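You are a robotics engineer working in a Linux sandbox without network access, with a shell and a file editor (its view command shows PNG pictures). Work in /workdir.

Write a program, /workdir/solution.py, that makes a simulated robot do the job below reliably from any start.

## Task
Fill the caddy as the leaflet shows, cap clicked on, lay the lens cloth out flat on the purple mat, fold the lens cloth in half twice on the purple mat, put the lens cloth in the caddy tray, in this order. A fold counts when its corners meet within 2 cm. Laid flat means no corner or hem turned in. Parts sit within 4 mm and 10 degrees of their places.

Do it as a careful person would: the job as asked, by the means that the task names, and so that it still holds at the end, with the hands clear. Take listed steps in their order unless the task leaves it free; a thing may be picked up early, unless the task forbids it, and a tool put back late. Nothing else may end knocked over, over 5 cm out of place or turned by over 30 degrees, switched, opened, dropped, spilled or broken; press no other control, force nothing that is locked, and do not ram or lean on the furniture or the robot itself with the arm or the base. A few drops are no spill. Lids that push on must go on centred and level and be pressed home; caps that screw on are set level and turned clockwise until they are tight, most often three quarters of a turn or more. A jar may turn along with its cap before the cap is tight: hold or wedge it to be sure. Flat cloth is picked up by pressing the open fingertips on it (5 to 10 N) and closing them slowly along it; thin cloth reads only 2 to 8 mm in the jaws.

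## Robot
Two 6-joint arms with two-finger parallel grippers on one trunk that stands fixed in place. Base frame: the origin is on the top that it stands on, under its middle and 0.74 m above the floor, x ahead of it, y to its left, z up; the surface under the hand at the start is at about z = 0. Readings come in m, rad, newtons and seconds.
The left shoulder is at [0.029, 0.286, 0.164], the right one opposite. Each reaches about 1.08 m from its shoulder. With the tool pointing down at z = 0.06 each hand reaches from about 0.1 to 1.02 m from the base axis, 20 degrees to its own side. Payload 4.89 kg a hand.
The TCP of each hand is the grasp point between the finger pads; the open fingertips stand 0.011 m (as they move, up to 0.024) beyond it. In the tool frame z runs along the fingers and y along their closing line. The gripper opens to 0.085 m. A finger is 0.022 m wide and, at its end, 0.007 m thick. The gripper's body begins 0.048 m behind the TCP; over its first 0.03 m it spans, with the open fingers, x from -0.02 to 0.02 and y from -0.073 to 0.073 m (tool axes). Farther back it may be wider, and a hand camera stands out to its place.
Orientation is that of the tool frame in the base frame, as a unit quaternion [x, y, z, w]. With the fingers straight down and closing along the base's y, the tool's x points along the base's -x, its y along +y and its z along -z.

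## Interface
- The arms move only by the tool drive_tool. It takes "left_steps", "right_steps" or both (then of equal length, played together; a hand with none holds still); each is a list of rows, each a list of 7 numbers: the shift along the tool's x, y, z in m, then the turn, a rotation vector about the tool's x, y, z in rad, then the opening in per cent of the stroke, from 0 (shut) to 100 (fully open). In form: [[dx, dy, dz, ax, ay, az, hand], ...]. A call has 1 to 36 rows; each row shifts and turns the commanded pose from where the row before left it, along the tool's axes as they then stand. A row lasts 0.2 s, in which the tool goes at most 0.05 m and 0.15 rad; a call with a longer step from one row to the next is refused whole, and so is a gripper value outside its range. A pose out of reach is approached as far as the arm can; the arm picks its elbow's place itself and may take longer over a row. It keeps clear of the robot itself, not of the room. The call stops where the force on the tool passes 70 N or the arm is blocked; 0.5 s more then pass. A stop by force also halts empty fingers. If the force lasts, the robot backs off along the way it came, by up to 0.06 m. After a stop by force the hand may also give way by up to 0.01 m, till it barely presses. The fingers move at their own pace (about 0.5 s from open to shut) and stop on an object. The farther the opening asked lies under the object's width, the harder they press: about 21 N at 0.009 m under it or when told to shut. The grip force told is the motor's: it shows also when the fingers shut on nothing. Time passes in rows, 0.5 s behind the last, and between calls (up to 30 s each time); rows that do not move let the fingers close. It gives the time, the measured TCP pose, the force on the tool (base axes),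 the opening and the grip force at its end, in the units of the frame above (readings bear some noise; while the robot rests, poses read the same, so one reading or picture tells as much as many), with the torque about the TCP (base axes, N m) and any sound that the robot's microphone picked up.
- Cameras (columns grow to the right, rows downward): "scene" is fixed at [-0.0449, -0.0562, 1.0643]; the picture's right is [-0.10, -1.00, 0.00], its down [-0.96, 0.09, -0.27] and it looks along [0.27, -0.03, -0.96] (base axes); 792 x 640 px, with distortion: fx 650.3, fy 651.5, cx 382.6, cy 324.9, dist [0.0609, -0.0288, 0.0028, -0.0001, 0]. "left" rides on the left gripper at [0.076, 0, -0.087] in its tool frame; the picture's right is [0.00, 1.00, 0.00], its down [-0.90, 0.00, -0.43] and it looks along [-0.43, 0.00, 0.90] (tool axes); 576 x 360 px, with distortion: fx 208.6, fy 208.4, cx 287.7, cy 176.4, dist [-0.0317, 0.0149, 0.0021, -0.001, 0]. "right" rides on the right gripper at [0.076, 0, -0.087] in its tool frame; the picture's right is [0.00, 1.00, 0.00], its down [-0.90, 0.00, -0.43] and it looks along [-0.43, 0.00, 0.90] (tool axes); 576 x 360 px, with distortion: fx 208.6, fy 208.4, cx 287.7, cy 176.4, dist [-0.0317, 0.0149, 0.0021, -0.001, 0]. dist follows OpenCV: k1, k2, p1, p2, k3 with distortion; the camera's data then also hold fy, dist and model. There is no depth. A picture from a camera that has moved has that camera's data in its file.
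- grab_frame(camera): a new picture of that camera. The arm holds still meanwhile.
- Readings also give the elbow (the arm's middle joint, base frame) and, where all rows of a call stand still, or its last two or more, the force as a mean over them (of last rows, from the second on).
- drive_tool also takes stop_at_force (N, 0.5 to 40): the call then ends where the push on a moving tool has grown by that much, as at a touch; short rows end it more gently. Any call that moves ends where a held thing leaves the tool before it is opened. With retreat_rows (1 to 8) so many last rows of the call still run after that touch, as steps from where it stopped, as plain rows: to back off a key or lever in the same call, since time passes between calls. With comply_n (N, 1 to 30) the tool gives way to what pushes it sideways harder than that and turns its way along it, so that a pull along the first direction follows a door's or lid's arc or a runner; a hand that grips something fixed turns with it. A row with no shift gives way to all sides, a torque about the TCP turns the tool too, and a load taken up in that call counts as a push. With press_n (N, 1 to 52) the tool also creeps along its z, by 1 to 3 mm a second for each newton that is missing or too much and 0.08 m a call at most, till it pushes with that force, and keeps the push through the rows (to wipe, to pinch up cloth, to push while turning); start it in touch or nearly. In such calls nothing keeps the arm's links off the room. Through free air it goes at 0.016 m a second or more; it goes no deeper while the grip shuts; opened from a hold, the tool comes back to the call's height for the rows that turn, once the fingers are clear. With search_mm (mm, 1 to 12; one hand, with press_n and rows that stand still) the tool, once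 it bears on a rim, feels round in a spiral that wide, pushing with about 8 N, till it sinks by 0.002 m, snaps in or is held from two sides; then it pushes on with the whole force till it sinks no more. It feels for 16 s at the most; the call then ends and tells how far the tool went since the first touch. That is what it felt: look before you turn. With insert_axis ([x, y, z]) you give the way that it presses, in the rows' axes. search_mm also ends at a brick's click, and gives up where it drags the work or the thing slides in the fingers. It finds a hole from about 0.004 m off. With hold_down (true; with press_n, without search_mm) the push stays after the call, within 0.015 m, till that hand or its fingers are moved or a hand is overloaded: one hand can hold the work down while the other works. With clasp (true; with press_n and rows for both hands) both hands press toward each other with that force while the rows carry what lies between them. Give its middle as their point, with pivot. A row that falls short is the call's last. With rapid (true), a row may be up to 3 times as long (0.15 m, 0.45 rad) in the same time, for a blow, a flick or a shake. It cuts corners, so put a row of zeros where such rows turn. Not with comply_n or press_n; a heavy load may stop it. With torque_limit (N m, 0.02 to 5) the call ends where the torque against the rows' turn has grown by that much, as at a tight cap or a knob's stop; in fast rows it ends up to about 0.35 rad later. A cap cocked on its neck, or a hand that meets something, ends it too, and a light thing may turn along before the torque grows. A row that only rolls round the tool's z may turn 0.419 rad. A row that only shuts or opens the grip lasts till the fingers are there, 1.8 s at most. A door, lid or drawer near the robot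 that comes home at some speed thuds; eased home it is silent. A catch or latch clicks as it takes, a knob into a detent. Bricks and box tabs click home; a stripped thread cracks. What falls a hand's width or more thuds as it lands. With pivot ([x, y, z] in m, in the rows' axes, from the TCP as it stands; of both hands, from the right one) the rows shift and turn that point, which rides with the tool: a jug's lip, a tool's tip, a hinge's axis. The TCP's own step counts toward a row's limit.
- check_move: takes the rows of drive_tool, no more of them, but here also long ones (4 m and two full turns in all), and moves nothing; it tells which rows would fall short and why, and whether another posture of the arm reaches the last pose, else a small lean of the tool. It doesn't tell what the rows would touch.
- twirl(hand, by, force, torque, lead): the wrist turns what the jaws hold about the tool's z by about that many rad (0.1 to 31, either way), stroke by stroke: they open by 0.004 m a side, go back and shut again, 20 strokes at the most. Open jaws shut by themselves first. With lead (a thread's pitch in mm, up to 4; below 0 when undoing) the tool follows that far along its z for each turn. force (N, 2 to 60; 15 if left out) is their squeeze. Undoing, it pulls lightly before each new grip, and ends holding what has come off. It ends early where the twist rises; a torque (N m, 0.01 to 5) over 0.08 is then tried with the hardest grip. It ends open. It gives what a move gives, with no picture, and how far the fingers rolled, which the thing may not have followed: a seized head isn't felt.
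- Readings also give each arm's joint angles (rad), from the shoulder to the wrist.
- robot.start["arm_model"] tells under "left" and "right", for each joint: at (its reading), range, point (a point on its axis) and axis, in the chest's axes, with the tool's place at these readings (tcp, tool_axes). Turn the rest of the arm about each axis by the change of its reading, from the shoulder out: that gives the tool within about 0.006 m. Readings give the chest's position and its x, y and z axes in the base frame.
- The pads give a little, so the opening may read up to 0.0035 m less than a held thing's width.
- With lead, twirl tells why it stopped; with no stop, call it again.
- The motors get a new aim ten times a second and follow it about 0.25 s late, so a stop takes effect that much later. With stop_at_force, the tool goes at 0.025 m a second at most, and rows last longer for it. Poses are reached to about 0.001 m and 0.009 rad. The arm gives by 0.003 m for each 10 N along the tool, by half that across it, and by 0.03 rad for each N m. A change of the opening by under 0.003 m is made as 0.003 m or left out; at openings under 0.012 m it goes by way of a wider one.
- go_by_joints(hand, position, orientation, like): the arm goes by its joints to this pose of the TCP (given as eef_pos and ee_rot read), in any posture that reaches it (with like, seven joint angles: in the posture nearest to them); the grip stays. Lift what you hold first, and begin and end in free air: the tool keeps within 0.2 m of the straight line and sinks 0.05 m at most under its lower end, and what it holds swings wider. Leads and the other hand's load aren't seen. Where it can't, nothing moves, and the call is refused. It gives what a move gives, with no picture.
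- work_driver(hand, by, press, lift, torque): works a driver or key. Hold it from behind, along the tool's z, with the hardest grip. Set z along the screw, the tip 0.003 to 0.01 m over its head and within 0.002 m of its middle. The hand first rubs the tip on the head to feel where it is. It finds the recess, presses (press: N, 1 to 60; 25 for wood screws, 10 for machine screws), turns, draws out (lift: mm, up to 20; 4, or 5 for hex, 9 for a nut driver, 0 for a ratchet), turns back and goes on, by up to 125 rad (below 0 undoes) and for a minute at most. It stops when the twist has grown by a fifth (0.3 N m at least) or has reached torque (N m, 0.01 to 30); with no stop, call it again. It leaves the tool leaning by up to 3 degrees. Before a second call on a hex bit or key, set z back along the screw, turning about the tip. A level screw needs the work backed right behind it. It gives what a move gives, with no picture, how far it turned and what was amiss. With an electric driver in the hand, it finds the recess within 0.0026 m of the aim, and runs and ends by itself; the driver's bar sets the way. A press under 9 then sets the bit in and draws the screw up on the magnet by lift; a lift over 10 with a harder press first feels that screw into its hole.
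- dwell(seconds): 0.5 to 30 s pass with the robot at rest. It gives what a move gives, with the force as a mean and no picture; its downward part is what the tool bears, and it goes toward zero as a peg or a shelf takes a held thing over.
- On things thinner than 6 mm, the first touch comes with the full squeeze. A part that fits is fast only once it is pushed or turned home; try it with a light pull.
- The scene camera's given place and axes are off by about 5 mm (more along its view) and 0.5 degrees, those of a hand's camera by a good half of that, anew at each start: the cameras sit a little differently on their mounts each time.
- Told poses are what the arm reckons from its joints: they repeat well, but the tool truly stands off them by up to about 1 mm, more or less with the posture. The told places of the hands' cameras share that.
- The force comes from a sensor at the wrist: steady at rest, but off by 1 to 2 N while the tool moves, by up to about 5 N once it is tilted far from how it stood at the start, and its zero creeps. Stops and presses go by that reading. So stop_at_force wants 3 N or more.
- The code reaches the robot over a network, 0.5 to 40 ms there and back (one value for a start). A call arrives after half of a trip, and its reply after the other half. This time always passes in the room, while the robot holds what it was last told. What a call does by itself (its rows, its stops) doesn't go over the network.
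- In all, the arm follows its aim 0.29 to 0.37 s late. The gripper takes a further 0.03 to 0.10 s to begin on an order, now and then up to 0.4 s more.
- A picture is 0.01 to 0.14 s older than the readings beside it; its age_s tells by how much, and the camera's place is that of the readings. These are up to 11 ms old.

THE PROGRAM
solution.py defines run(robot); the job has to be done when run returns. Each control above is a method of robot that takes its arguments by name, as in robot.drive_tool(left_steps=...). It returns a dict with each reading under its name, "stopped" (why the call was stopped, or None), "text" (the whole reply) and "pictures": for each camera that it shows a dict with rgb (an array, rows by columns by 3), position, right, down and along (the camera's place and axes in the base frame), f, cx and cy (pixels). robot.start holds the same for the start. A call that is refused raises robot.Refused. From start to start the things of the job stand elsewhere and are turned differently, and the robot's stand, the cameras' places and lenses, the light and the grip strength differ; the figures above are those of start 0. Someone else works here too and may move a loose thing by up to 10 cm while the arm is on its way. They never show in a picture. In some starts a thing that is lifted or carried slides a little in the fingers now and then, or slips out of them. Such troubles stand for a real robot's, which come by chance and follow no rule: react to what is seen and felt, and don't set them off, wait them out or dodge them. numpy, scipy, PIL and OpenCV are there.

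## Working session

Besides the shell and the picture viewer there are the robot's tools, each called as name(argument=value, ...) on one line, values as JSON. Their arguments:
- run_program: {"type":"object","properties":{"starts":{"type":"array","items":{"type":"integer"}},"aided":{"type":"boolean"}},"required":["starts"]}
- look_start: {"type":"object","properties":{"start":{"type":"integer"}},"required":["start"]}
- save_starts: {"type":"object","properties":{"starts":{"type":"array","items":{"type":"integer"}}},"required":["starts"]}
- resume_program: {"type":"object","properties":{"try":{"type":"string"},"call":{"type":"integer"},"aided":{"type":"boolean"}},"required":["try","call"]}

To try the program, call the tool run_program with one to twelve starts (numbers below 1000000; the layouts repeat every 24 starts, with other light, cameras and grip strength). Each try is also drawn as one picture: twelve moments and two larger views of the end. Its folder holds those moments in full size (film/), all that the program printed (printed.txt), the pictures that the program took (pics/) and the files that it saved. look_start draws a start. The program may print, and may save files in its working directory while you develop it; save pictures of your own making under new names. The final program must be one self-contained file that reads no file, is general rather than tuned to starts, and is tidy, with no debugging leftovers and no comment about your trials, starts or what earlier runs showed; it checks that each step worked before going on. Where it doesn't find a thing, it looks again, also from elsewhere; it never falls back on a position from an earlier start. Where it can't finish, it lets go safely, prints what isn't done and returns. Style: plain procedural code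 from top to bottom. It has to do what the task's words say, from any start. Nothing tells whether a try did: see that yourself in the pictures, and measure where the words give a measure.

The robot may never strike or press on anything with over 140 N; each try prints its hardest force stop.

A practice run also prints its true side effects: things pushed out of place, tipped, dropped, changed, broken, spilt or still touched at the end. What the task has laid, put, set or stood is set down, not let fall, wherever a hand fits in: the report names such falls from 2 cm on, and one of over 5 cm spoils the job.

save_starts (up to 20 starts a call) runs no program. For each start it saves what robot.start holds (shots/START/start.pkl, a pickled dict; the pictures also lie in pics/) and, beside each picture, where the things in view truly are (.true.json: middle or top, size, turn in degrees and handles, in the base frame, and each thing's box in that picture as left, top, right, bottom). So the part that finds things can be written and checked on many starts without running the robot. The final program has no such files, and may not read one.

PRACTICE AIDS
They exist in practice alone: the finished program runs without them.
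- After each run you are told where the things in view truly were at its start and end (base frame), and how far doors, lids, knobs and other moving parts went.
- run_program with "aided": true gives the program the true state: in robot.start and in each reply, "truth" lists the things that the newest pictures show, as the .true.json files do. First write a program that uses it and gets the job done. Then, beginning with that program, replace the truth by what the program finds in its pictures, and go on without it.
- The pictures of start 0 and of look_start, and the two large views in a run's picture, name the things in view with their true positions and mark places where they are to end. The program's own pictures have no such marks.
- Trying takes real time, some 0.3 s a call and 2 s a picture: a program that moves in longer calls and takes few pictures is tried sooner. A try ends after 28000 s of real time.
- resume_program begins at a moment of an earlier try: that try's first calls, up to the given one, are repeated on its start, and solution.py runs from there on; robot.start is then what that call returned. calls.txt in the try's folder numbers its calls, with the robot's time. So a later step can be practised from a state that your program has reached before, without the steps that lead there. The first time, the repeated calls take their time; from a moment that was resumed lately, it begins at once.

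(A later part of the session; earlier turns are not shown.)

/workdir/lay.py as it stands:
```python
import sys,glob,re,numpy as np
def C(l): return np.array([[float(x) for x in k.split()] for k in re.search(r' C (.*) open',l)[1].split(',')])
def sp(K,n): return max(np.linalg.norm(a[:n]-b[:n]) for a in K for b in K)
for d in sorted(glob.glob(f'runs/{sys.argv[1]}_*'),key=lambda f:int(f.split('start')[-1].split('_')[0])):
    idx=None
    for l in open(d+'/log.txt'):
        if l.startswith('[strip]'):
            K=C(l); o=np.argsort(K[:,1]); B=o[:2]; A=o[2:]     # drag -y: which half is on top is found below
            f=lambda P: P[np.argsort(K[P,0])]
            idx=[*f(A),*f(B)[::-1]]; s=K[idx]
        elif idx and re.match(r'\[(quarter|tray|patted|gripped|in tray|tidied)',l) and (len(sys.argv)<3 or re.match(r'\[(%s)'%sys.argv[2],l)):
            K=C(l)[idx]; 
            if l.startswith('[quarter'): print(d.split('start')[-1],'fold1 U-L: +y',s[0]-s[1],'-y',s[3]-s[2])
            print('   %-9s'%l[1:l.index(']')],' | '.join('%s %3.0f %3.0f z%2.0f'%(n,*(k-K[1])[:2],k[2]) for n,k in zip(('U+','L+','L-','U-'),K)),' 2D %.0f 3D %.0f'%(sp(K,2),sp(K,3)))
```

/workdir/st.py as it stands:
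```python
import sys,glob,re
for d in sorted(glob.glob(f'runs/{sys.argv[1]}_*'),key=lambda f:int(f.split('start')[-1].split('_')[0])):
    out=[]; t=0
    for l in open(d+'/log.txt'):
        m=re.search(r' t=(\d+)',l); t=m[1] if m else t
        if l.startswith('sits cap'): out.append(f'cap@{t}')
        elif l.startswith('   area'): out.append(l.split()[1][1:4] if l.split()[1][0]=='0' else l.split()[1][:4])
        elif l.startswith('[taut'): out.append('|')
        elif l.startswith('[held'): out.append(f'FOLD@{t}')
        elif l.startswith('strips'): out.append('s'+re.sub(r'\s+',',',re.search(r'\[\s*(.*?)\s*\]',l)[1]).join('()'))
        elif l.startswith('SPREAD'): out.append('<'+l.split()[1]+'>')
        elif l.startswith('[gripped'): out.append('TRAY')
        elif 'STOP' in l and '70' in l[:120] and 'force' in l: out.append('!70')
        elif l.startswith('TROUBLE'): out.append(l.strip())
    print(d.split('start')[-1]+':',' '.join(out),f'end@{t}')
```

run_program(starts=[50,52,53,54,57,61,62,63,64,65,66,67], aided=true)

```text
start 50: the program ran to its end; ended at 588 s after 458 calls; force stops 0; side effects: none; picture: runs/038_start50/film.png
truly, at the start (base frame, m): dust brush middle [0.478, 0.125, 0.007], turned -103.0 degrees; swab tube middle [0.363, 0.123, 0.036], turned -16.0 degrees; mist bottle middle [0.304, 0.132, 0.05], turned -145.0 degrees; mist bottle cap middle [0.121, 0.098, 0.013], turned -102.0 degrees; lens cloth middle [0.107, 0.122, 0.018], its own corners [[0.199, 0.079, 0.02], [0.19, 0.163, 0.011], [0.039, 0.117, 0.001], [0.062, 0.02, 0.001]], 25% lying open; purple mat top [0.38, -0.09, 0.002], turned -90.0 degrees; caddy tray top [0.322, -0.382, 0.004], turned -90.0 degrees; leaflet middle [0.647, -0.423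, 0.133], turned -89.0 degrees; cleaning caddy middle [0.35, -0.382, 0.01], turned -90.0 degrees; thumb nut middle [0.485, 0.39, 0.009], turned -90.0 degrees; top pad middle [0.42, 0.365, 0.006], turned -90.0 degrees; thumb nut middle [0.485, 0.442, 0.009], turned -90.0 degrees; pressure plate middle [0.295, 0.38, 0.02], turned -90.0 degrees
truly, at the end (base frame, m): dust brush middle [0.445, -0.383, 0.022], turned -90.0 degrees; swab tube middle [0.445, -0.457, 0.04], turned -31.0 degrees; mist bottle middle [0.445, -0.306, 0.054], turned 155.0 degrees; mist bottle cap middle [0.445, -0.306, 0.094], turned -139.0 degrees; lens cloth middle [0.45, 0.005, 0.022], its own corners [[0.425, 0.027, 0.003], [0.479, -0.071, 0.003], [0.484, 0.023, 0.008], [0.504, 0.004, 0.005]], 21% lying open; purple mat top [0.38, -0.09, 0.002], turned -90.0 degrees; caddy tray top [0.322, -0.382, 0.004], turned -90.0 degrees; top pad middle [0.42, 0.365, 0.006], turned -90.0 degrees; thumb nut middle [0.485, 0.39, 0.009], turned -90.0 degrees; thumb nut middle [0.485, 0.442, 0.009], turned -90.0 degrees; pressure plate middle [0.295, 0.38, 0.02], turned -90.0 degrees
TROUBLE the lens cloth could not be picked up

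start 52: the program ran to its end; ended at 554 s after 396 calls; force stops 0; side effects: none; picture: runs/038_start52/film.png
truly, at the start (base frame, m): dust brush middle [0.309, 0.276, 0.007], turned -20.0 degrees; swab tube middle [0.421, 0.169, 0.036], turned 30.0 degrees; mist bottle middle [0.323, 0.207, 0.05], turned 117.0 degrees; lens cloth middle [0.071, 0.216, 0.016], its own corners [[0.171, 0.173, 0.001], [0.157, 0.248, 0.02], [0.004, 0.217, 0.001], [0.045, 0.117, 0.001]], 27% lying open; purple mat top [0.33, -0.04, 0.002], turned -90.0 degrees; caddy tray top [0.272, -0.332, 0.004], turned -90.0 degrees; leaflet middle [0.586, -0.383, 0.133], turned -92.0 degrees; cleaning caddy middle [0.3, -0.332, 0.01], turned -90.0 degrees; thumb nut middle [0.435, 0.44, 0.009], turned -90.0 degrees; top pad middle [0.37, 0.415, 0.006], turned -90.0 degrees; thumb nut middle [0.435, 0.492, 0.009], turned -90.0 degrees
truly, at the end (base frame, m): dust brush middle [0.397, -0.339, 0.022], turned -93.0 degrees; swab tube middle [0.395, -0.414, 0.04], turned -17.0 degrees; mist bottle middle [0.399, -0.264, 0.054], turned 58.0 degrees; mist bottle cap middle [0.399, -0.264, 0.094], turned -30.0 degrees; lens cloth middle [0.257, 0.057, 0.021], its own corners [[0.312, -0.018, 0.014], [0.334, 0.091, 0.003], [0.199, 0.083, 0.003], [0.223, -0.041, 0.006]], 35% lying open; purple mat top [0.33, -0.04, 0.002], turned -90.0 degrees; caddy tray top [0.275, -0.335, 0.004], turned -92.0 degrees; top pad middle [0.37, 0.415, 0.006], turned -90.0 degrees; thumb nut middle [0.435, 0.44, 0.009], turned -90.0 degrees; pressure plate middle [0.245, 0.43, 0.02], turned -90.0 degrees; thumb nut middle [0.435, 0.492, 0.009], turned -90.0 degrees
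TROUBLE the lens cloth could not be picked up

start 53: the program ran to its end; ended at 770 s after 435 calls; force stops 0; side effects: none; picture: runs/038_start53/film.png
truly, at the start (base frame, m): dust brush middle [0.311, 0.162, 0.008], turned 91.0 degrees; swab tube middle [0.373, 0.241, 0.036], turned 28.0 degrees; mist bottle middle [0.139, 0.137, 0.05], turned 118.0 degrees; mist bottle cap middle [0.219, 0.161, 0.013], turned 87.0 degrees; lens cloth middle [-0.007, 0.251, 0.017], its own corners [[0.071, 0.194, 0.012], [0.081, 0.267, 0.008], [-0.08, 0.273, 0.001], [-0.062, 0.154, 0.001]], 25% lying open; purple mat top [0.33, -0.04, 0.002], turned -90.0 degrees; caddy tray top [0.272, -0.332, 0.004], turned -90.0 degrees; leaflet middle [0.594, -0.406, 0.133], turned -90.0 degrees; cleaning caddy middle [0.3, -0.332, 0.01], turned -90.0 degrees; thumb nut middle [0.435, 0.44, 0.009], turned -90.0 degrees; top pad middle [0.37, 0.415, 0.006], turned -90.0 degrees
truly, at the end (base frame, m): dust brush middle [0.393, -0.335, 0.022], turned -91.0 degrees; swab tube middle [0.394, -0.408, 0.04], turned -32.0 degrees; mist bottle middle [0.394, -0.258, 0.054], turned 48.0 degrees; mist bottle cap middle [0.394, -0.258, 0.094], turned 24.0 degrees; lens cloth middle [0.273, -0.329, 0.01], its own corners [[0.337, -0.26, 0.007], [0.336, -0.259, 0.009], [0.342, -0.271, 0.01], [0.328, -0.269, 0.005]], 26% lying open; purple mat top [0.33, -0.04, 0.002], turned -90.0 degrees; caddy tray top [0.272, -0.333, 0.004], turned -90.0 degrees; cleaning caddy middle [0.3, -0.333, 0.01], turned -90.0 degrees; leaflet middle [0.594, -0.406, 0.133], turned -90.0 degrees
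DONE 770

start 54: the program ran to its end; ended at 525 s after 288 calls; force stops 0; side effects: none; picture: runs/038_start54/film.png
truly, at the start (base frame, m): dust brush middle [0.539, 0.212, 0.007], turned -102.0 degrees; swab tube middle [0.483, 0.207, 0.036], turned -60.0 degrees; mist bottle middle [0.309, 0.202, 0.05], turned 23.0 degrees; mist bottle cap middle [0.393, 0.299, 0.013], turned -31.0 degrees; lens cloth middle [-0.072, 0.27, -0.01], its own corners [[0.031, 0.206, 0.001], [0.033, 0.289, 0.017], [-0.089, 0.296, -0.059], [-0.085, 0.285, -0.116]], 25% lying open; purple mat top [0.33, -0.04, 0.002], turned -90.0 degrees; caddy tray top [0.272, -0.332, 0.004], turned -90.0 degrees; leaflet middle [0.596, -0.41, 0.133], turned -92.0 degrees; thumb nut middle [0.435, 0.44, 0.009], turned -90.0 degrees; top pad middle [0.37, 0.415, 0.006], turned -90.0 degrees; thumb nut middle [0.435, 0.492, 0.009], turned -90.0 degrees; cleaning caddy middle [0.3, -0.332, 0.01], turned -90.0 degrees; thumb nut middle [0.435, 0.544, 0.009], turned -90.0 degrees; leaflet middle [0.587, 0.63, 0.133], turned -90.0 degrees; pressure plate middle [0.245, 0.43, 0.02], turned -90.0 degrees; new screen middle [0.37, 0.558, 0.01], turned -90.0 degrees
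truly, at the end (base frame, m): dust brush middle [0.394, -0.333, 0.022], turned -90.0 degrees; swab tube middle [0.393, -0.407, 0.04], turned -105.0 degrees; mist bottle middle [0.394, -0.256, 0.054], turned -44.0 degrees; mist bottle cap middle [0.394, -0.256, 0.094], turned -92.0 degrees; lens cloth middle [0.274, -0.336, 0.008], its own corners [[0.338, -0.28, 0.006], [0.338, -0.273, 0.015], [0.341, -0.268, 0.014], [0.34, -0.269, 0.012]], 26% lying open; purple mat top [0.33, -0.04, 0.002], turned -90.0 degrees; caddy tray top [0.272, -0.332, 0.004], turned -90.0 degrees; cleaning caddy middle [0.3, -0.332, 0.01], turned -90.0 degrees; leaflet middle [0.596, -0.41, 0.133], turned -92.0 degrees
DONE 525

start 57: the program ran to its end; ended at 218 s after 146 calls; force stops 0; side effects: none; picture: runs/038_start57/film.png
truly, at the start (base frame, m): dust brush middle [0.32, 0.191, 0.007], turned -134.0 degrees; swab tube middle [0.441, 0.166, 0.036], turned 24.0 degrees; mist bottle middle [0.535, 0.232, 0.05], turned -176.0 degrees; mist bottle cap middle [0.071, 0.152, 0.013], turned -24.0 degrees; lens cloth middle [0.031, 0.221, 0.018], its own corners [[0.107, 0.161, 0.018], [0.112, 0.244, 0.013], [-0.046, 0.241, 0.001], [-0.029, 0.13, 0.001]], 24% lying open; purple mat top [0.33, -0.04, 0.002], turned -90.0 degrees; caddy tray top [0.272, -0.332, 0.004], turned -90.0 degrees; leaflet middle [0.594, -0.387, 0.133], turned -92.0 degrees; cleaning caddy middle [0.3, -0.332, 0.01], turned -90.0 degrees; thumb nut middle [0.435, 0.44, 0.009], turned -90.0 degrees; top pad middle [0.37, 0.415, 0.006], turned -90.0 degrees; thumb nut middle [0.435, 0.492, 0.009], turned -90.0 degrees
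truly, at the end (base frame, m): dust brush middle [0.395, -0.339, 0.022], turned -90.0 degrees; swab tube middle [0.441, 0.166, 0.036], turned 24.0 degrees; mist bottle middle [0.535, 0.232, 0.05], turned -176.0 degrees; lens cloth middle [0.275, -0.079, 0.016], its own corners [[0.293, -0.196, 0.004], [0.335, -0.096, 0.013], [0.268, 0.059, 0.003], [0.247, -0.043, 0.003]], 27% lying open; purple mat top [0.33, -0.04, 0.002], turned -90.0 degrees; caddy tray top [0.273, -0.336, 0.004], turned -90.0 degrees; cleaning caddy middle [0.301, -0.336, 0.01], turned -90.0 degrees; leaflet middle [0.594, -0.387, 0.133], turned -92.0 degrees
TROUBLE the brush was not found

start 61: the program ran to its end; ended at 144 s after 115 calls; force stops 0; side effects: none; picture: runs/038_start61/film.png
truly, at the start (base frame, m): dust brush middle [0.601, 0.299, 0.007], turned 33.0 degrees; swab tube middle [0.399, 0.284, 0.036], turned 16.0 degrees; mist bottle middle [0.251, 0.243, 0.05], turned 100.0 degrees; mist bottle cap middle [0.323, 0.232, 0.013], turned 168.0 degrees; lens cloth middle [0.09, 0.184, 0.017], its own corners [[0.184, 0.16, 0.006], [0.163, 0.239, 0.011], [0.002, 0.163, 0.001], [0.094, 0.082, 0.001]], 26% lying open; purple mat top [0.38, 0.01, 0.002], turned -90.0 degrees; caddy tray top [0.322, -0.282, 0.004], turned -90.0 degrees; leaflet middle [0.645, -0.35, 0.133], turned -90.0 degrees; cleaning caddy middle [0.35, -0.282, 0.01], turned -90.0 degrees; thumb nut middle [0.485, 0.49, 0.009], turned -90.0 degrees; top pad middle [0.42, 0.465, 0.006], turned -90.0 degrees; thumb nut middle [0.485, 0.542, 0.009], turned -90.0 degrees; thumb nut middle [0.485, 0.594, 0.009], turned -90.0 degrees; leaflet middle [0.637, 0.68, 0.133], turned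 -90.0 degrees; thumb nut middle [0.485, 0.646, 0.009], turned -90.0 degrees; new screen middle [0.42, 0.608, 0.01], turned -90.0 degrees
truly, at the end (base frame, m): dust brush middle [0.601, 0.299, 0.007], turned 33.0 degrees; swab tube middle [0.399, 0.284, 0.036], turned 16.0 degrees; mist bottle middle [0.251, 0.243, 0.05], turned 100.0 degrees; mist bottle cap middle [0.323, 0.232, 0.013], turned 168.0 degrees; lens cloth middle [0.321, -0.03, 0.018], its own corners [[0.336, -0.119, 0.003], [0.383, -0.069, 0.008], [0.315, 0.057, 0.003], [0.27, -0.003, 0.003]], 29% lying open; purple mat top [0.38, 0.01, 0.002], turned -90.0 degrees; caddy tray top [0.322, -0.282, 0.004], turned -90.0 degrees; cleaning caddy middle [0.35, -0.282, 0.01], turned -90.0 degrees; leaflet middle [0.645, -0.35, 0.133], turned -90.0 degrees
TROUBLE the brush was not found

start 62: the program ran to its end; ended at 761 s after 386 calls; force stops 0; side effects: none; picture: runs/038_start62/film.png
truly, at the start (base frame, m): dust brush middle [0.596, 0.21, 0.007], turned -48.0 degrees; swab tube middle [0.493, 0.319, 0.036], turned -45.0 degrees; mist bottle middle [0.253, 0.234, 0.05], turned 33.0 degrees; mist bottle cap middle [0.133, 0.2, 0.013], turned -106.0 degrees; lens cloth middle [0.111, 0.238, 0.02], its own corners [[0.222, 0.218, 0.026], [0.196, 0.265, 0.008], [0.026, 0.241, 0.001], [0.078, 0.131, 0.001]], 27% lying open; caddy tray top [0.322, -0.282, 0.004], turned -90.0 degrees; leaflet middle [0.65, -0.339, 0.133], turned -90.0 degrees; cleaning caddy middle [0.35, -0.282, 0.01], turned -90.0 degrees; thumb nut middle [0.485, 0.49, 0.009], turned -90.0 degrees; thumb nut middle [0.485, 0.542, 0.009], turned -90.0 degrees; top pad middle [0.42,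 0.465, 0.006], turned -90.0 degrees; leaflet middle [0.637, 0.68, 0.133], turned -90.0 degrees; thumb nut middle [0.485, 0.594, 0.009], turned -90.0 degrees; thumb nut middle [0.485, 0.646, 0.009], turned -90.0 degrees; new screen middle [0.42, 0.608, 0.01], turned -90.0 degrees; pressure plate middle [0.295, 0.48, 0.02], turned -90.0 degrees
truly, at the end (base frame, m): dust brush middle [0.442, -0.288, 0.022], turned -92.0 degrees; swab tube middle [0.44, -0.358, 0.04], turned -85.0 degrees; mist bottle middle [0.446, -0.209, 0.054], turned -30.0 degrees; mist bottle cap middle [0.446, -0.209, 0.094], turned 166.0 degrees; lens cloth middle [0.343, 0.003, 0.011], its own corners [[0.367, -0.098, 0.003], [0.3, 0.079, 0.012], [0.376, 0.107, 0.003], [0.337, 0.065, 0.025]], 36% lying open; purple mat top [0.38, 0.01, 0.002], turned -90.0 degrees; caddy tray top [0.321, -0.28, 0.004], turned -92.0 degrees; top pad middle [0.42, 0.465, 0.006], turned -90.0 degrees; thumb nut middle [0.485, 0.49, 0.009], turned -90.0 degrees; thumb nut middle [0.485, 0.542, 0.009], turned -90.0 degrees; pressure plate middle [0.295, 0.48, 0.02], turned -90.0 degrees; thumb nut middle [0.485, 0.594, 0.009], turned -90.0 degrees; new screen middle [0.42, 0.608, 0.01], turned -90.0 degrees; thumb nut middle [0.485, 0.646, 0.009], turned -90.0 degrees; leaflet middle [0.637, 0.68, 0.133], turned -90.0 degrees; press base middle [0.3, 0.68, 0.035], turned -90.0 degrees
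TROUBLE

start 63: the program ran to its end; ended at 551 s after 289 calls; force stops 0; side effects: none; picture: runs/038_start63/film.png
truly, at the start (base frame, m): dust brush middle [0.338, 0.159, 0.007], turned 53.0 degrees; swab tube middle [0.27, 0.143, 0.036], turned -68.0 degrees; mist bottle cap middle [0.534, 0.135, 0.013], turned -153.0 degrees; lens cloth middle [0.079, 0.145, 0.017], its own corners [[0.166, 0.117, 0.013], [0.152, 0.198, 0.012], [0.021, 0.116, 0.001], [0.094, 0.04, 0.001]], 26% lying open; purple mat top [0.38, -0.09, 0.002], turned -90.0 degrees; caddy tray top [0.322, -0.382, 0.004], turned -90.0 degrees; leaflet middle [0.64, -0.435, 0.133], turned -92.0 degrees; cleaning caddy middle [0.35, -0.382, 0.01], turned -90.0 degrees; thumb nut middle [0.485, 0.39, 0.009], turned -90.0 degrees; top pad middle [0.42, 0.365, 0.006], turned -90.0 degrees; thumb nut middle [0.485, 0.442, 0.009], turned -90.0 degrees
truly, at the end (base frame, m): dust brush middle [0.442, -0.389, 0.022], turned -91.0 degrees; swab tube middle [0.443, -0.46, 0.04], turned -129.0 degrees; mist bottle middle [0.445, -0.311, 0.054], turned -44.0 degrees; mist bottle cap middle [0.445, -0.311, 0.094], turned 162.0 degrees; lens cloth middle [0.323, -0.38, 0.009], its own corners [[0.392, -0.31, 0.01], [0.383, -0.312, 0.005], [0.384, -0.322, 0.005], [0.387, -0.32, 0.013]], 27% lying open; purple mat top [0.38, -0.09, 0.002], turned -90.0 degrees; caddy tray top [0.321, -0.383, 0.004], turned -91.0 degrees; cleaning caddy middle [0.349, -0.384, 0.01], turned -91.0 degrees; leaflet middle [0.64, -0.435, 0.133], turned -92.0 degrees
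DONE 551

start 64: the program ran to its end; ended at 750 s after 433 calls; force stops 0; side effects: none; picture: runs/038_start64/film.png
truly, at the start (base frame, m): dust brush middle [0.409, 0.291, 0.007], turned -4.0 degrees; swab tube middle [0.472, 0.243, 0.036], turned 44.0 degrees; mist bottle middle [0.335, 0.18, 0.05], turned 167.0 degrees; mist bottle cap middle [0.126, 0.192, 0.013], turned -154.0 degrees; lens cloth middle [0.043, 0.241, 0.018], its own corners [[0.129, 0.206, 0.012], [0.101, 0.288, 0.023], [-0.024, 0.231, 0.001], [0.026, 0.135, 0.001]], 24% lying open; purple mat top [0.33, -0.04, 0.002], turned -90.0 degrees; caddy tray top [0.272, -0.332, 0.004], turned -90.0 degrees; leaflet middle [0.599, -0.386, 0.133], turned -90.0 degrees; thumb nut middle [0.435, 0.44, 0.009], turned -90.0 degrees; top pad middle [0.37, 0.415, 0.006], turned -90.0 degrees; thumb nut middle [0.435, 0.492, 0.009], turned -90.0 degrees; cleaning caddy middle [0.3, -0.332, 0.01], turned -90.0 degrees; thumb nut middle [0.435, 0.544, 0.009], turned -90.0 degrees; pressure plate middle [0.245, 0.43, 0.02], turned -90.0 degrees
truly, at the end (base frame, m): dust brush middle [0.393, -0.334, 0.022], turned -91.0 degrees; swab tube middle [0.393, -0.406, 0.04], turned -2.0 degrees; mist bottle middle [0.395, -0.257, 0.054], turned 106.0 degrees; mist bottle cap middle [0.395, -0.257, 0.094], turned 117.0 degrees; lens cloth middle [0.335, -0.05, 0.005], its own corners [[0.464, -0.185, 0.003], [0.466, 0.084, 0.003], [0.197, 0.087, 0.003], [0.211, -0.178, 0.003]], 94% lying open; purple mat top [0.33, -0.04, 0.002], turned -90.0 degrees; caddy tray top [0.272, -0.332, 0.004], turned -90.0 degrees; top pad middle [0.37, 0.415, 0.006], turned -90.0 degrees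; thumb nut middle [0.435, 0.44, 0.009], turned -90.0 degrees; thumb nut middle [0.435, 0.492, 0.009], turned -90.0 degrees; pressure plate middle [0.245, 0.43, 0.02], turned -90.0 degrees; thumb nut middle [0.435, 0.544, 0.009], turned -90.0 degrees; new screen middle [0.37, 0.558, 0.01], turned -90.0 degrees; thumb nut middle [0.435, 0.596, 0.009], turned -90.0 degrees; leaflet middle [0.587, 0.63, 0.133], turned -90.0 degrees; press base middle [0.25, 0.63, 0.035], turned -90.0 degrees
TROUBLE

start 65: the program ran to its end; ended at 837 s after 449 calls; force stops 0; side effects: none; picture: runs/038_start65/film.png
truly, at the start (base frame, m): dust brush middle [0.565, 0.151, 0.007], turned -51.0 degrees; swab tube middle [0.405, 0.281, 0.036], turned -73.0 degrees; mist bottle middle [0.174, 0.226, 0.05], turned 38.0 degrees; mist bottle cap middle [0.44, 0.205, 0.013], turned 45.0 degrees; lens cloth middle [0.029, 0.215, 0.017], its own corners [[0.114, 0.168, 0.001], [0.117, 0.242, 0.011], [-0.047, 0.228, 0.001], [-0.005, 0.111, 0.001]], 27% lying open; purple mat top [0.33, -0.04, 0.002], turned -90.0 degrees; caddy tray top [0.272, -0.332, 0.004], turned -90.0 degrees; leaflet middle [0.595, -0.4, 0.133], turned -90.0 degrees; cleaning caddy middle [0.3, -0.332, 0.01], turned -90.0 degrees; thumb nut middle [0.435, 0.44, 0.009], turned -90.0 degrees; top pad middle [0.37, 0.415, 0.006], turned -90.0 degrees; thumb nut middle [0.435, 0.492, 0.009], turned -90.0 degrees
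truly, at the end (base frame, m): dust brush middle [0.394, -0.333, 0.022], turned -90.0 degrees; swab tube middle [0.395, -0.406, 0.04], turned -133.0 degrees; mist bottle middle [0.395, -0.257, 0.054], turned -37.0 degrees; mist bottle cap middle [0.395, -0.257, 0.094], turned 0.0 degrees; lens cloth middle [0.302, -0.041, 0.01], its own corners [[0.396, 0.006, 0.003], [0.381, -0.002, 0.005], [0.332, 0.034, 0.01], [0.339, 0.033, 0.015]], 29% lying open; purple mat top [0.33, -0.04, 0.002], turned -90.0 degrees; caddy tray top [0.272, -0.332, 0.004], turned -90.0 degrees; top pad middle [0.37, 0.415, 0.006], turned -90.0 degrees; cleaning caddy middle [0.3, -0.332, 0.01], turned -90.0 degrees; thumb nut middle [0.435, 0.44, 0.009], turned -90.0 degrees; thumb nut middle [0.435, 0.492, 0.009], turned -90.0 degrees; pressure plate middle [0.245, 0.43, 0.02], turned -90.0 degrees; thumb nut middle [0.435, 0.544, 0.009], turned -90.0 degrees; new screen middle [0.37, 0.558, 0.01], turned -90.0 degrees; thumb nut middle [0.435, 0.596, 0.009], turned -90.0 degrees; leaflet middle [0.587, 0.63, 0.133], turned -90.0 degrees
TROUBLE

start 66: the program ran to its end; ended at 701 s after 381 calls; force stops 0; side effects: none; picture: runs/038_start66/film.png
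truly, at the start (base frame, m): dust brush middle [0.328, 0.227, 0.007], turned -101.0 degrees; swab tube middle [0.148, 0.154, 0.036], turned -69.0 degrees; mist bottle middle [0.401, 0.305, 0.05], turned -82.0 degrees; mist bottle cap middle [0.176, 0.211, 0.013], turned 103.0 degrees; lens cloth middle [0.073, 0.227, 0.018], its own corners [[0.168, 0.22, 0.02], [0.139, 0.289, 0.016], [0.019, 0.209, 0.001], [0.083, 0.117, 0.001]], 25% lying open; purple mat top [0.38, 0.01, 0.002], turned -90.0 degrees; caddy tray top [0.322, -0.282, 0.004], turned -90.0 degrees; leaflet middle [0.642, -0.344, 0.133], turned -91.0 degrees; top pad middle [0.42, 0.465, 0.006], turned -90.0 degrees; thumb nut middle [0.485, 0.49, 0.009], turned -90.0 degrees; cleaning caddy middle [0.35, -0.282, 0.01], turned -90.0 degrees; thumb nut middle [0.485, 0.542, 0.009], turned -90.0 degrees; pressure plate middle [0.295, 0.48, 0.02], turned -90.0 degrees; thumb nut middle [0.485, 0.594, 0.009], turned -90.0 degrees
truly, at the end (base frame, m): dust brush middle [0.444, -0.283, 0.022], turned -90.0 degrees; swab tube middle [0.445, -0.358, 0.04], turned -145.0 degrees; mist bottle middle [0.445, -0.207, 0.054], turned -138.0 degrees; mist bottle cap middle [0.445, -0.207, 0.094], turned 30.0 degrees; lens cloth middle [0.325, -0.292, 0.009], its own corners [[0.393, -0.229, 0.013], [0.39, -0.227, 0.011], [0.391, -0.226, 0.008], [0.385, -0.23, 0.006]], 25% lying open; purple mat top [0.38, 0.01, 0.002], turned -90.0 degrees; caddy tray top [0.322, -0.282, 0.004], turned -90.0 degrees; cleaning caddy middle [0.35, -0.282, 0.01], turned -90.0 degrees; leaflet middle [0.642, -0.344, 0.133], turned -91.0 degrees
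DONE 701

start 67: the program ran to its end; ended at 779 s after 384 calls; force stops 0; side effects: none; picture: runs/038_start67/film.png
truly, at the start (base frame, m): dust brush middle [0.118, 0.187, 0.007], turned 9.0 degrees; swab tube middle [0.32, 0.169, 0.036], turned 148.0 degrees; mist bottle middle [0.549, 0.225, 0.05], turned 96.0 degrees; mist bottle cap middle [0.267, 0.285, 0.013], turned -67.0 degrees; lens cloth middle [-0.029, 0.253, 0.019], its own corners [[0.06, 0.197, 0.001], [0.061, 0.273, 0.013], [-0.104, 0.279, -0.012], [-0.083, 0.165, 0.001]], 26% lying open; purple mat top [0.33, -0.04, 0.002], turned -90.0 degrees; caddy tray top [0.272, -0.332, 0.004], turned -90.0 degrees; thumb nut middle [0.435, 0.44, 0.009], turned -90.0 degrees; leaflet middle [0.597, -0.407, 0.133], turned -89.0 degrees; top pad middle [0.37, 0.415, 0.006], turned -90.0 degrees; thumb nut middle [0.435, 0.492, 0.009], turned -90.0 degrees; leaflet middle [0.587, 0.63, 0.133], turned -90.0 degrees; thumb nut middle [0.435, 0.544, 0.009], turned -90.0 degrees; cleaning caddy middle [0.3, -0.332, 0.01], turned -90.0 degrees; thumb nut middle [0.435, 0.596, 0.009], turned -90.0 degrees
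truly, at the end (base frame, m): dust brush middle [0.392, -0.334, 0.022], turned -91.0 degrees; swab tube middle [0.392, -0.408, 0.04], turned 87.0 degrees; mist bottle middle [0.394, -0.258, 0.054], turned 52.0 degrees; mist bottle cap middle [0.394, -0.258, 0.094], turned -129.0 degrees; lens cloth middle [0.344, -0.017, 0.007], its own corners [[0.475, 0.115, 0.01], [0.472, -0.121, 0.018], [0.211, -0.141, 0.003], [0.218, 0.098, 0.003]], 86% lying open; purple mat top [0.33, -0.04, 0.002], turned -90.0 degrees; caddy tray top [0.271, -0.332, 0.004], turned -91.0 degrees; top pad middle [0.37, 0.415, 0.006], turned -90.0 degrees; thumb nut middle [0.435, 0.44, 0.009], turned -90.0 degrees; thumb nut middle [0.435, 0.492, 0.009], turned -90.0 degrees; pressure plate middle [0.245, 0.43, 0.02], turned -90.0 degrees; thumb nut middle [0.435, 0.544, 0.009], turned -90.0 degrees; new screen middle [0.37, 0.558, 0.01], turned -90.0 degrees; thumb nut middle [0.435, 0.596, 0.009], turned -90.0 degrees; leaflet middle [0.587, 0.63, 0.133], turned -90.0 degrees; press base middle [0.25, 0.63, 0.035], turned -90.0 degrees
TROUBLE
```

```bash
cd /workdir; sed -i "s/        elif l.startswith('\[held')/        elif l.startswith('smooth'): out.append({'[0.-1.]':'v','[-0.1.]':'^','[1.0.]':'>','[-1.-0.]':'<','[-1.0.]':'<','[0.1.]':'^','[-0.-1.]':'v','[1.-0.]':'>'}[l[7:l.index(']')+1].replace(' ','')]+{'0.25':'','0.12':\"'\",'0.0':'\"'}[l[l.index(']')+1:].split()[0]])\n        elif l.startswith('[held')/" st.py; python3 st.py 038; python3 lay.py 038 'quarter|tray|patted|tidied'
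```

```text
50: cap@221 .26 | .29 | .61 | .85 v' .88 > .93 < .98 > .95 < .95 > .94 | .91 v' .93 ^ .43 .50 .18 .18 TROUBLE the lens cloth could not be picked up end@586
52: cap@217 .34 | .47 | .65 | .84 > .93 < .98 > .99 ^' .98 v' .96 | .89 v .94 ^ .39 .45 .16 .16 TROUBLE the lens cloth could not be picked up end@554
53: cap@186 .24 | .28 | .32 | .52 | .74 ^' .73 | .84 v' .96 ^' .95 v .98 ^' .95 | .88 v .90 ^ .99 v 1.00 FOLD@577 s(0.,0.) s(8.,6.) .50 FOLD@645 .24 <12.2> .24 TRAY <14.1> end@770
54: cap@140 .30 | .61 | .91 v' .93 ^' 1.00 v 1.00 FOLD@323 s(0.,0.) s(7.5,9.) .50 FOLD@393 .25 <13.2> .25 TRAY <12.4> end@525
57: TROUBLE the brush was not found end@218
61: TROUBLE the brush was not found end@144
62: cap@186 .27 | .32 | .26 | .51 | .87 v' .94 ^' .97 v' .99 ^' .99 v' .97 | .95 ^' .95 v' .99 FOLD@574 s(0.,0.) s(4.5,0.) s(8.5,10.) .49 FOLD@666 .27 <70.1> .27 .27 .35 TROUBLE end@761
63: cap@150 .31 | .39 | .52 | .90 v' .98 ^' .98 v .99 FOLD@373 s(0.,0.) s(7.,7.) .49 FOLD@440 .24 <12.2> .25 TRAY <14.4> end@551
64: cap@126 .23 | .33 | .71 | .83 ^ .85 v .98 ^' .94 v' .99 ^ .96 | .95 v .99 ^ .99 ^ .99 ^ .98 | .95 v' .95 ^ .99 v .96 | .96 v .99 ^ .99 ^ .99 ^ .99 | .94 v' .95 ^' .99 v .99 ^' .99 v .96 TROUBLE end@750
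65: cap@118 .29 | .48 | .64 | .86 ^' .87 v' .96 ^' .91 v' 1.00 ^ 1.00 FOLD@356 s(0.,0.) s(6.5,10.5) .49 FOLD@416 .23 <18.6> .23 .24 .23 .35 | .35 | .49 | .94 v .98 ^' 1.00 v .99 FOLD@713 s(0.,0.) s(7.,6.5) s(8.,7.) .48 FOLD@798 .27 <69.9> TROUBLE end@837
66: cap@121 .31 | .54 | .87 v' .92 ^' .97 v' .96 ^ .96 ^' .96 | .90 v' .96 > .92 < .99 > .96 | .91 v' .95 ^' 1.00 FOLD@519 s(0.,0.) s(7.5,8.) .49 FOLD@588 .24 <8.5> .24 TRAY <8.1> end@701
67: cap@140 .25 | .39 | .49 | .88 v' .93 ^ .98 v .99 ^ .99 FOLD@380 s(0.,0.) s(6.,8.) .49 FOLD@445 .24 <31.8> .24 .24 .12 .12 .21 .21 .15 .15 .33 | .49 | .86 TROUBLE end@779
53 fold1 U-L: +y [-4. -2.  2.] -y [-13.   8.  11.]
   quarter   U+   1  -3 z12 | L+   0   0 z10 | L-   4  -2 z 5 | U-  -6  -9 z 3  2D 12 3D 13
   patted    U+   0  -3 z10 | L+   0   0 z 8 | L-   3  -2 z 4 | U-  -6  -9 z 3  2D 11 3D 12
   tidied    U+   1  -2 z10 | L+   0   0 z 7 | L-   1  -3 z 3 | U-  -9 -10 z 3  2D 13 3D 15
   patted    U+   1  -2 z 9 | L+   0   0 z 6 | L-   1  -3 z 3 | U-  -9 -10 z 3  2D 13 3D 14
   tray      U+   6 -12 z10 | L+   0   0 z 9 | L-   1  -1 z 7 | U-  -8 -10 z 5  2D 14 3D 15
54 fold1 U-L: +y [-9. -3.  1.] -y [-4.  2. 10.]
   quarter   U+  -8  -3 z13 | L+   0   0 z12 | L-  -1  -1 z10 | U-  -2 -13 z 3  2D 13 3D 16
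   patted    U+  -8  -3 z12 | L+   0   0 z11 | L-  -1  -1 z 9 | U-  -2 -13 z 3  2D 13 3D 15
   tidied    U+  -1  -3 z12 | L+   0   0 z10 | L-  -1  -2 z 9 | U-  -4 -14 z 3  2D 15 3D 16
   patted    U+  -2  -3 z12 | L+   0   0 z10 | L-  -2  -2 z 9 | U-  -5 -14 z 3  2D 15 3D 16
   tray      U+  -3  -5 z15 | L+   0   0 z14 | L-  -1  -1 z12 | U-  -3 -12 z 6  2D 12 3D 15
62 fold1 U-L: +y [-15. -25.  -1.] -y [-6.  5. -2.]
   quarter   U+  -9 -22 z14 | L+   0   0 z21 | L-  61 -25 z 3 | U-  56 -36 z 5  2D 70 3D 71
63 fold1 U-L: +y [-9. -2.  1.] -y [-4.  0. -1.]
   quarter   U+ -12  -2 z11 | L+   0   0 z12 | L-  -5  -1 z 3 | U-  -4  -9 z 3  2D 12 3D 13
   tidied    U+  -4  -2 z10 | L+   0   0 z 8 | L- -10  -2 z 3 | U-  -9 -10 z 3  2D 13 3D 14
   patted    U+  -4  -2 z 9 | L+   0   0 z 7 | L- -10  -2 z 3 | U-  -9 -10 z 3  2D 13 3D 14
   patted    U+  -4  -2 z 9 | L+   0   0 z 7 | L- -10  -2 z 3 | U-  -9 -10 z 3  2D 13 3D 14
   tray      U+  -5 -10 z13 | L+   0   0 z10 | L-  -9  -2 z 5 | U-  -8 -12 z 5  2D 14 3D 15
65 fold1 U-L: +y [-8. -4.  5.] -y [-5.  3.  2.]
   quarter   U+ -12  -3 z 8 | L+   0   0 z 3 | L-  -7  -4 z 3 | U- -15 -11 z 3  2D 19 3D 19
   tidied    U+  -7  -1 z 9 | L+   0   0 z 3 | L-  -8  -5 z 3 | U- -20 -12 z 3  2D 23 3D 23
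   patted    U+  -7  -1 z 9 | L+   0   0 z 3 | L-  -8  -5 z 3 | U- -20 -12 z 3  2D 23 3D 23
   patted    U+  -7  -1 z 9 | L+   0   0 z 3 | L-  -8  -5 z 3 | U- -20 -12 z 3  2D 23 3D 23
65 fold1 U-L: +y [-4. -7. -3.] -y [-7.  4.  1.]
   quarter   U+   7  -1 z15 | L+   0   0 z10 | L-  64 -28 z 3 | U-  49 -36 z 5  2D 70 3D 70
66 fold1 U-L: +y [-2. -2.  2.] -y [-6.  2.  4.]
   quarter   U+  -1  -4 z16 | L+   0   0 z10 | L-   2  -2 z 8 | U-  -3  -8 z 4  2D 9 3D 13
   patted    U+  -1  -3 z11 | L+   0   0 z10 | L-   2  -2 z 7 | U-  -3  -8 z 4  2D 9 3D 10
   tidied    U+   0  -1 z11 | L+   0   0 z 9 | L-   1  -1 z 6 | U-  -5  -8 z 4  2D 9 3D 11
   patted    U+   1  -1 z11 | L+   0   0 z 9 | L-   2  -1 z 6 | U-  -4  -8 z 4  2D 9 3D 11
   tray      U+   3  -2 z13 | L+   0   0 z11 | L-   1   1 z 8 | U-  -5  -3 z 6  2D 8 3D 11
67 fold1 U-L: +y [-7. -1.  5.] -y [-10.  11.  13.]
   quarter   U+  -5   2 z11 | L+   0   0 z 3 | L-   3  -3 z 3 | U- -12 -29 z 5  2D 32 3D 32
```

```bash
cd /workdir && wc -l src/*.py && cat build.sh
```

```text
   47 src/cam.py
  409 src/cloth.py
   59 src/dbg.py
   43 src/exp.py
  145 src/find.py
  197 src/fold.py
   46 src/head.py
  242 src/motion.py
  257 src/parts.py
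  167 src/room.py
  119 src/see.py
 1731 total
#!/bin/bash
cd /workdir/src; for f in motion cam see room find parts cloth fold dbg exp; do [ -f $f.py ] && { cat $f.py; echo; }; done > ../solution.py; cd ..
if [ -n "$1" ]; then python3 - "$1" "$2" >> solution.py <<'P'
import sys,glob,base64,re
fs=sorted(glob.glob(sys.argv[1]+'/state_*.pkl'),key=lambda f:int(re.findall(r'state_(\d+)',f)[0]))
f=[f for f in fs if int(re.findall(r'state_(\d+)',f)[0])<=int(sys.argv[2])][-1]
print('_STATE = %r'%base64.b64encode(open(f,'rb').read()).decode()); print('_CALL0 = %s'%sys.argv[2])
P
fi
python3 -m py_compile solution.py
```

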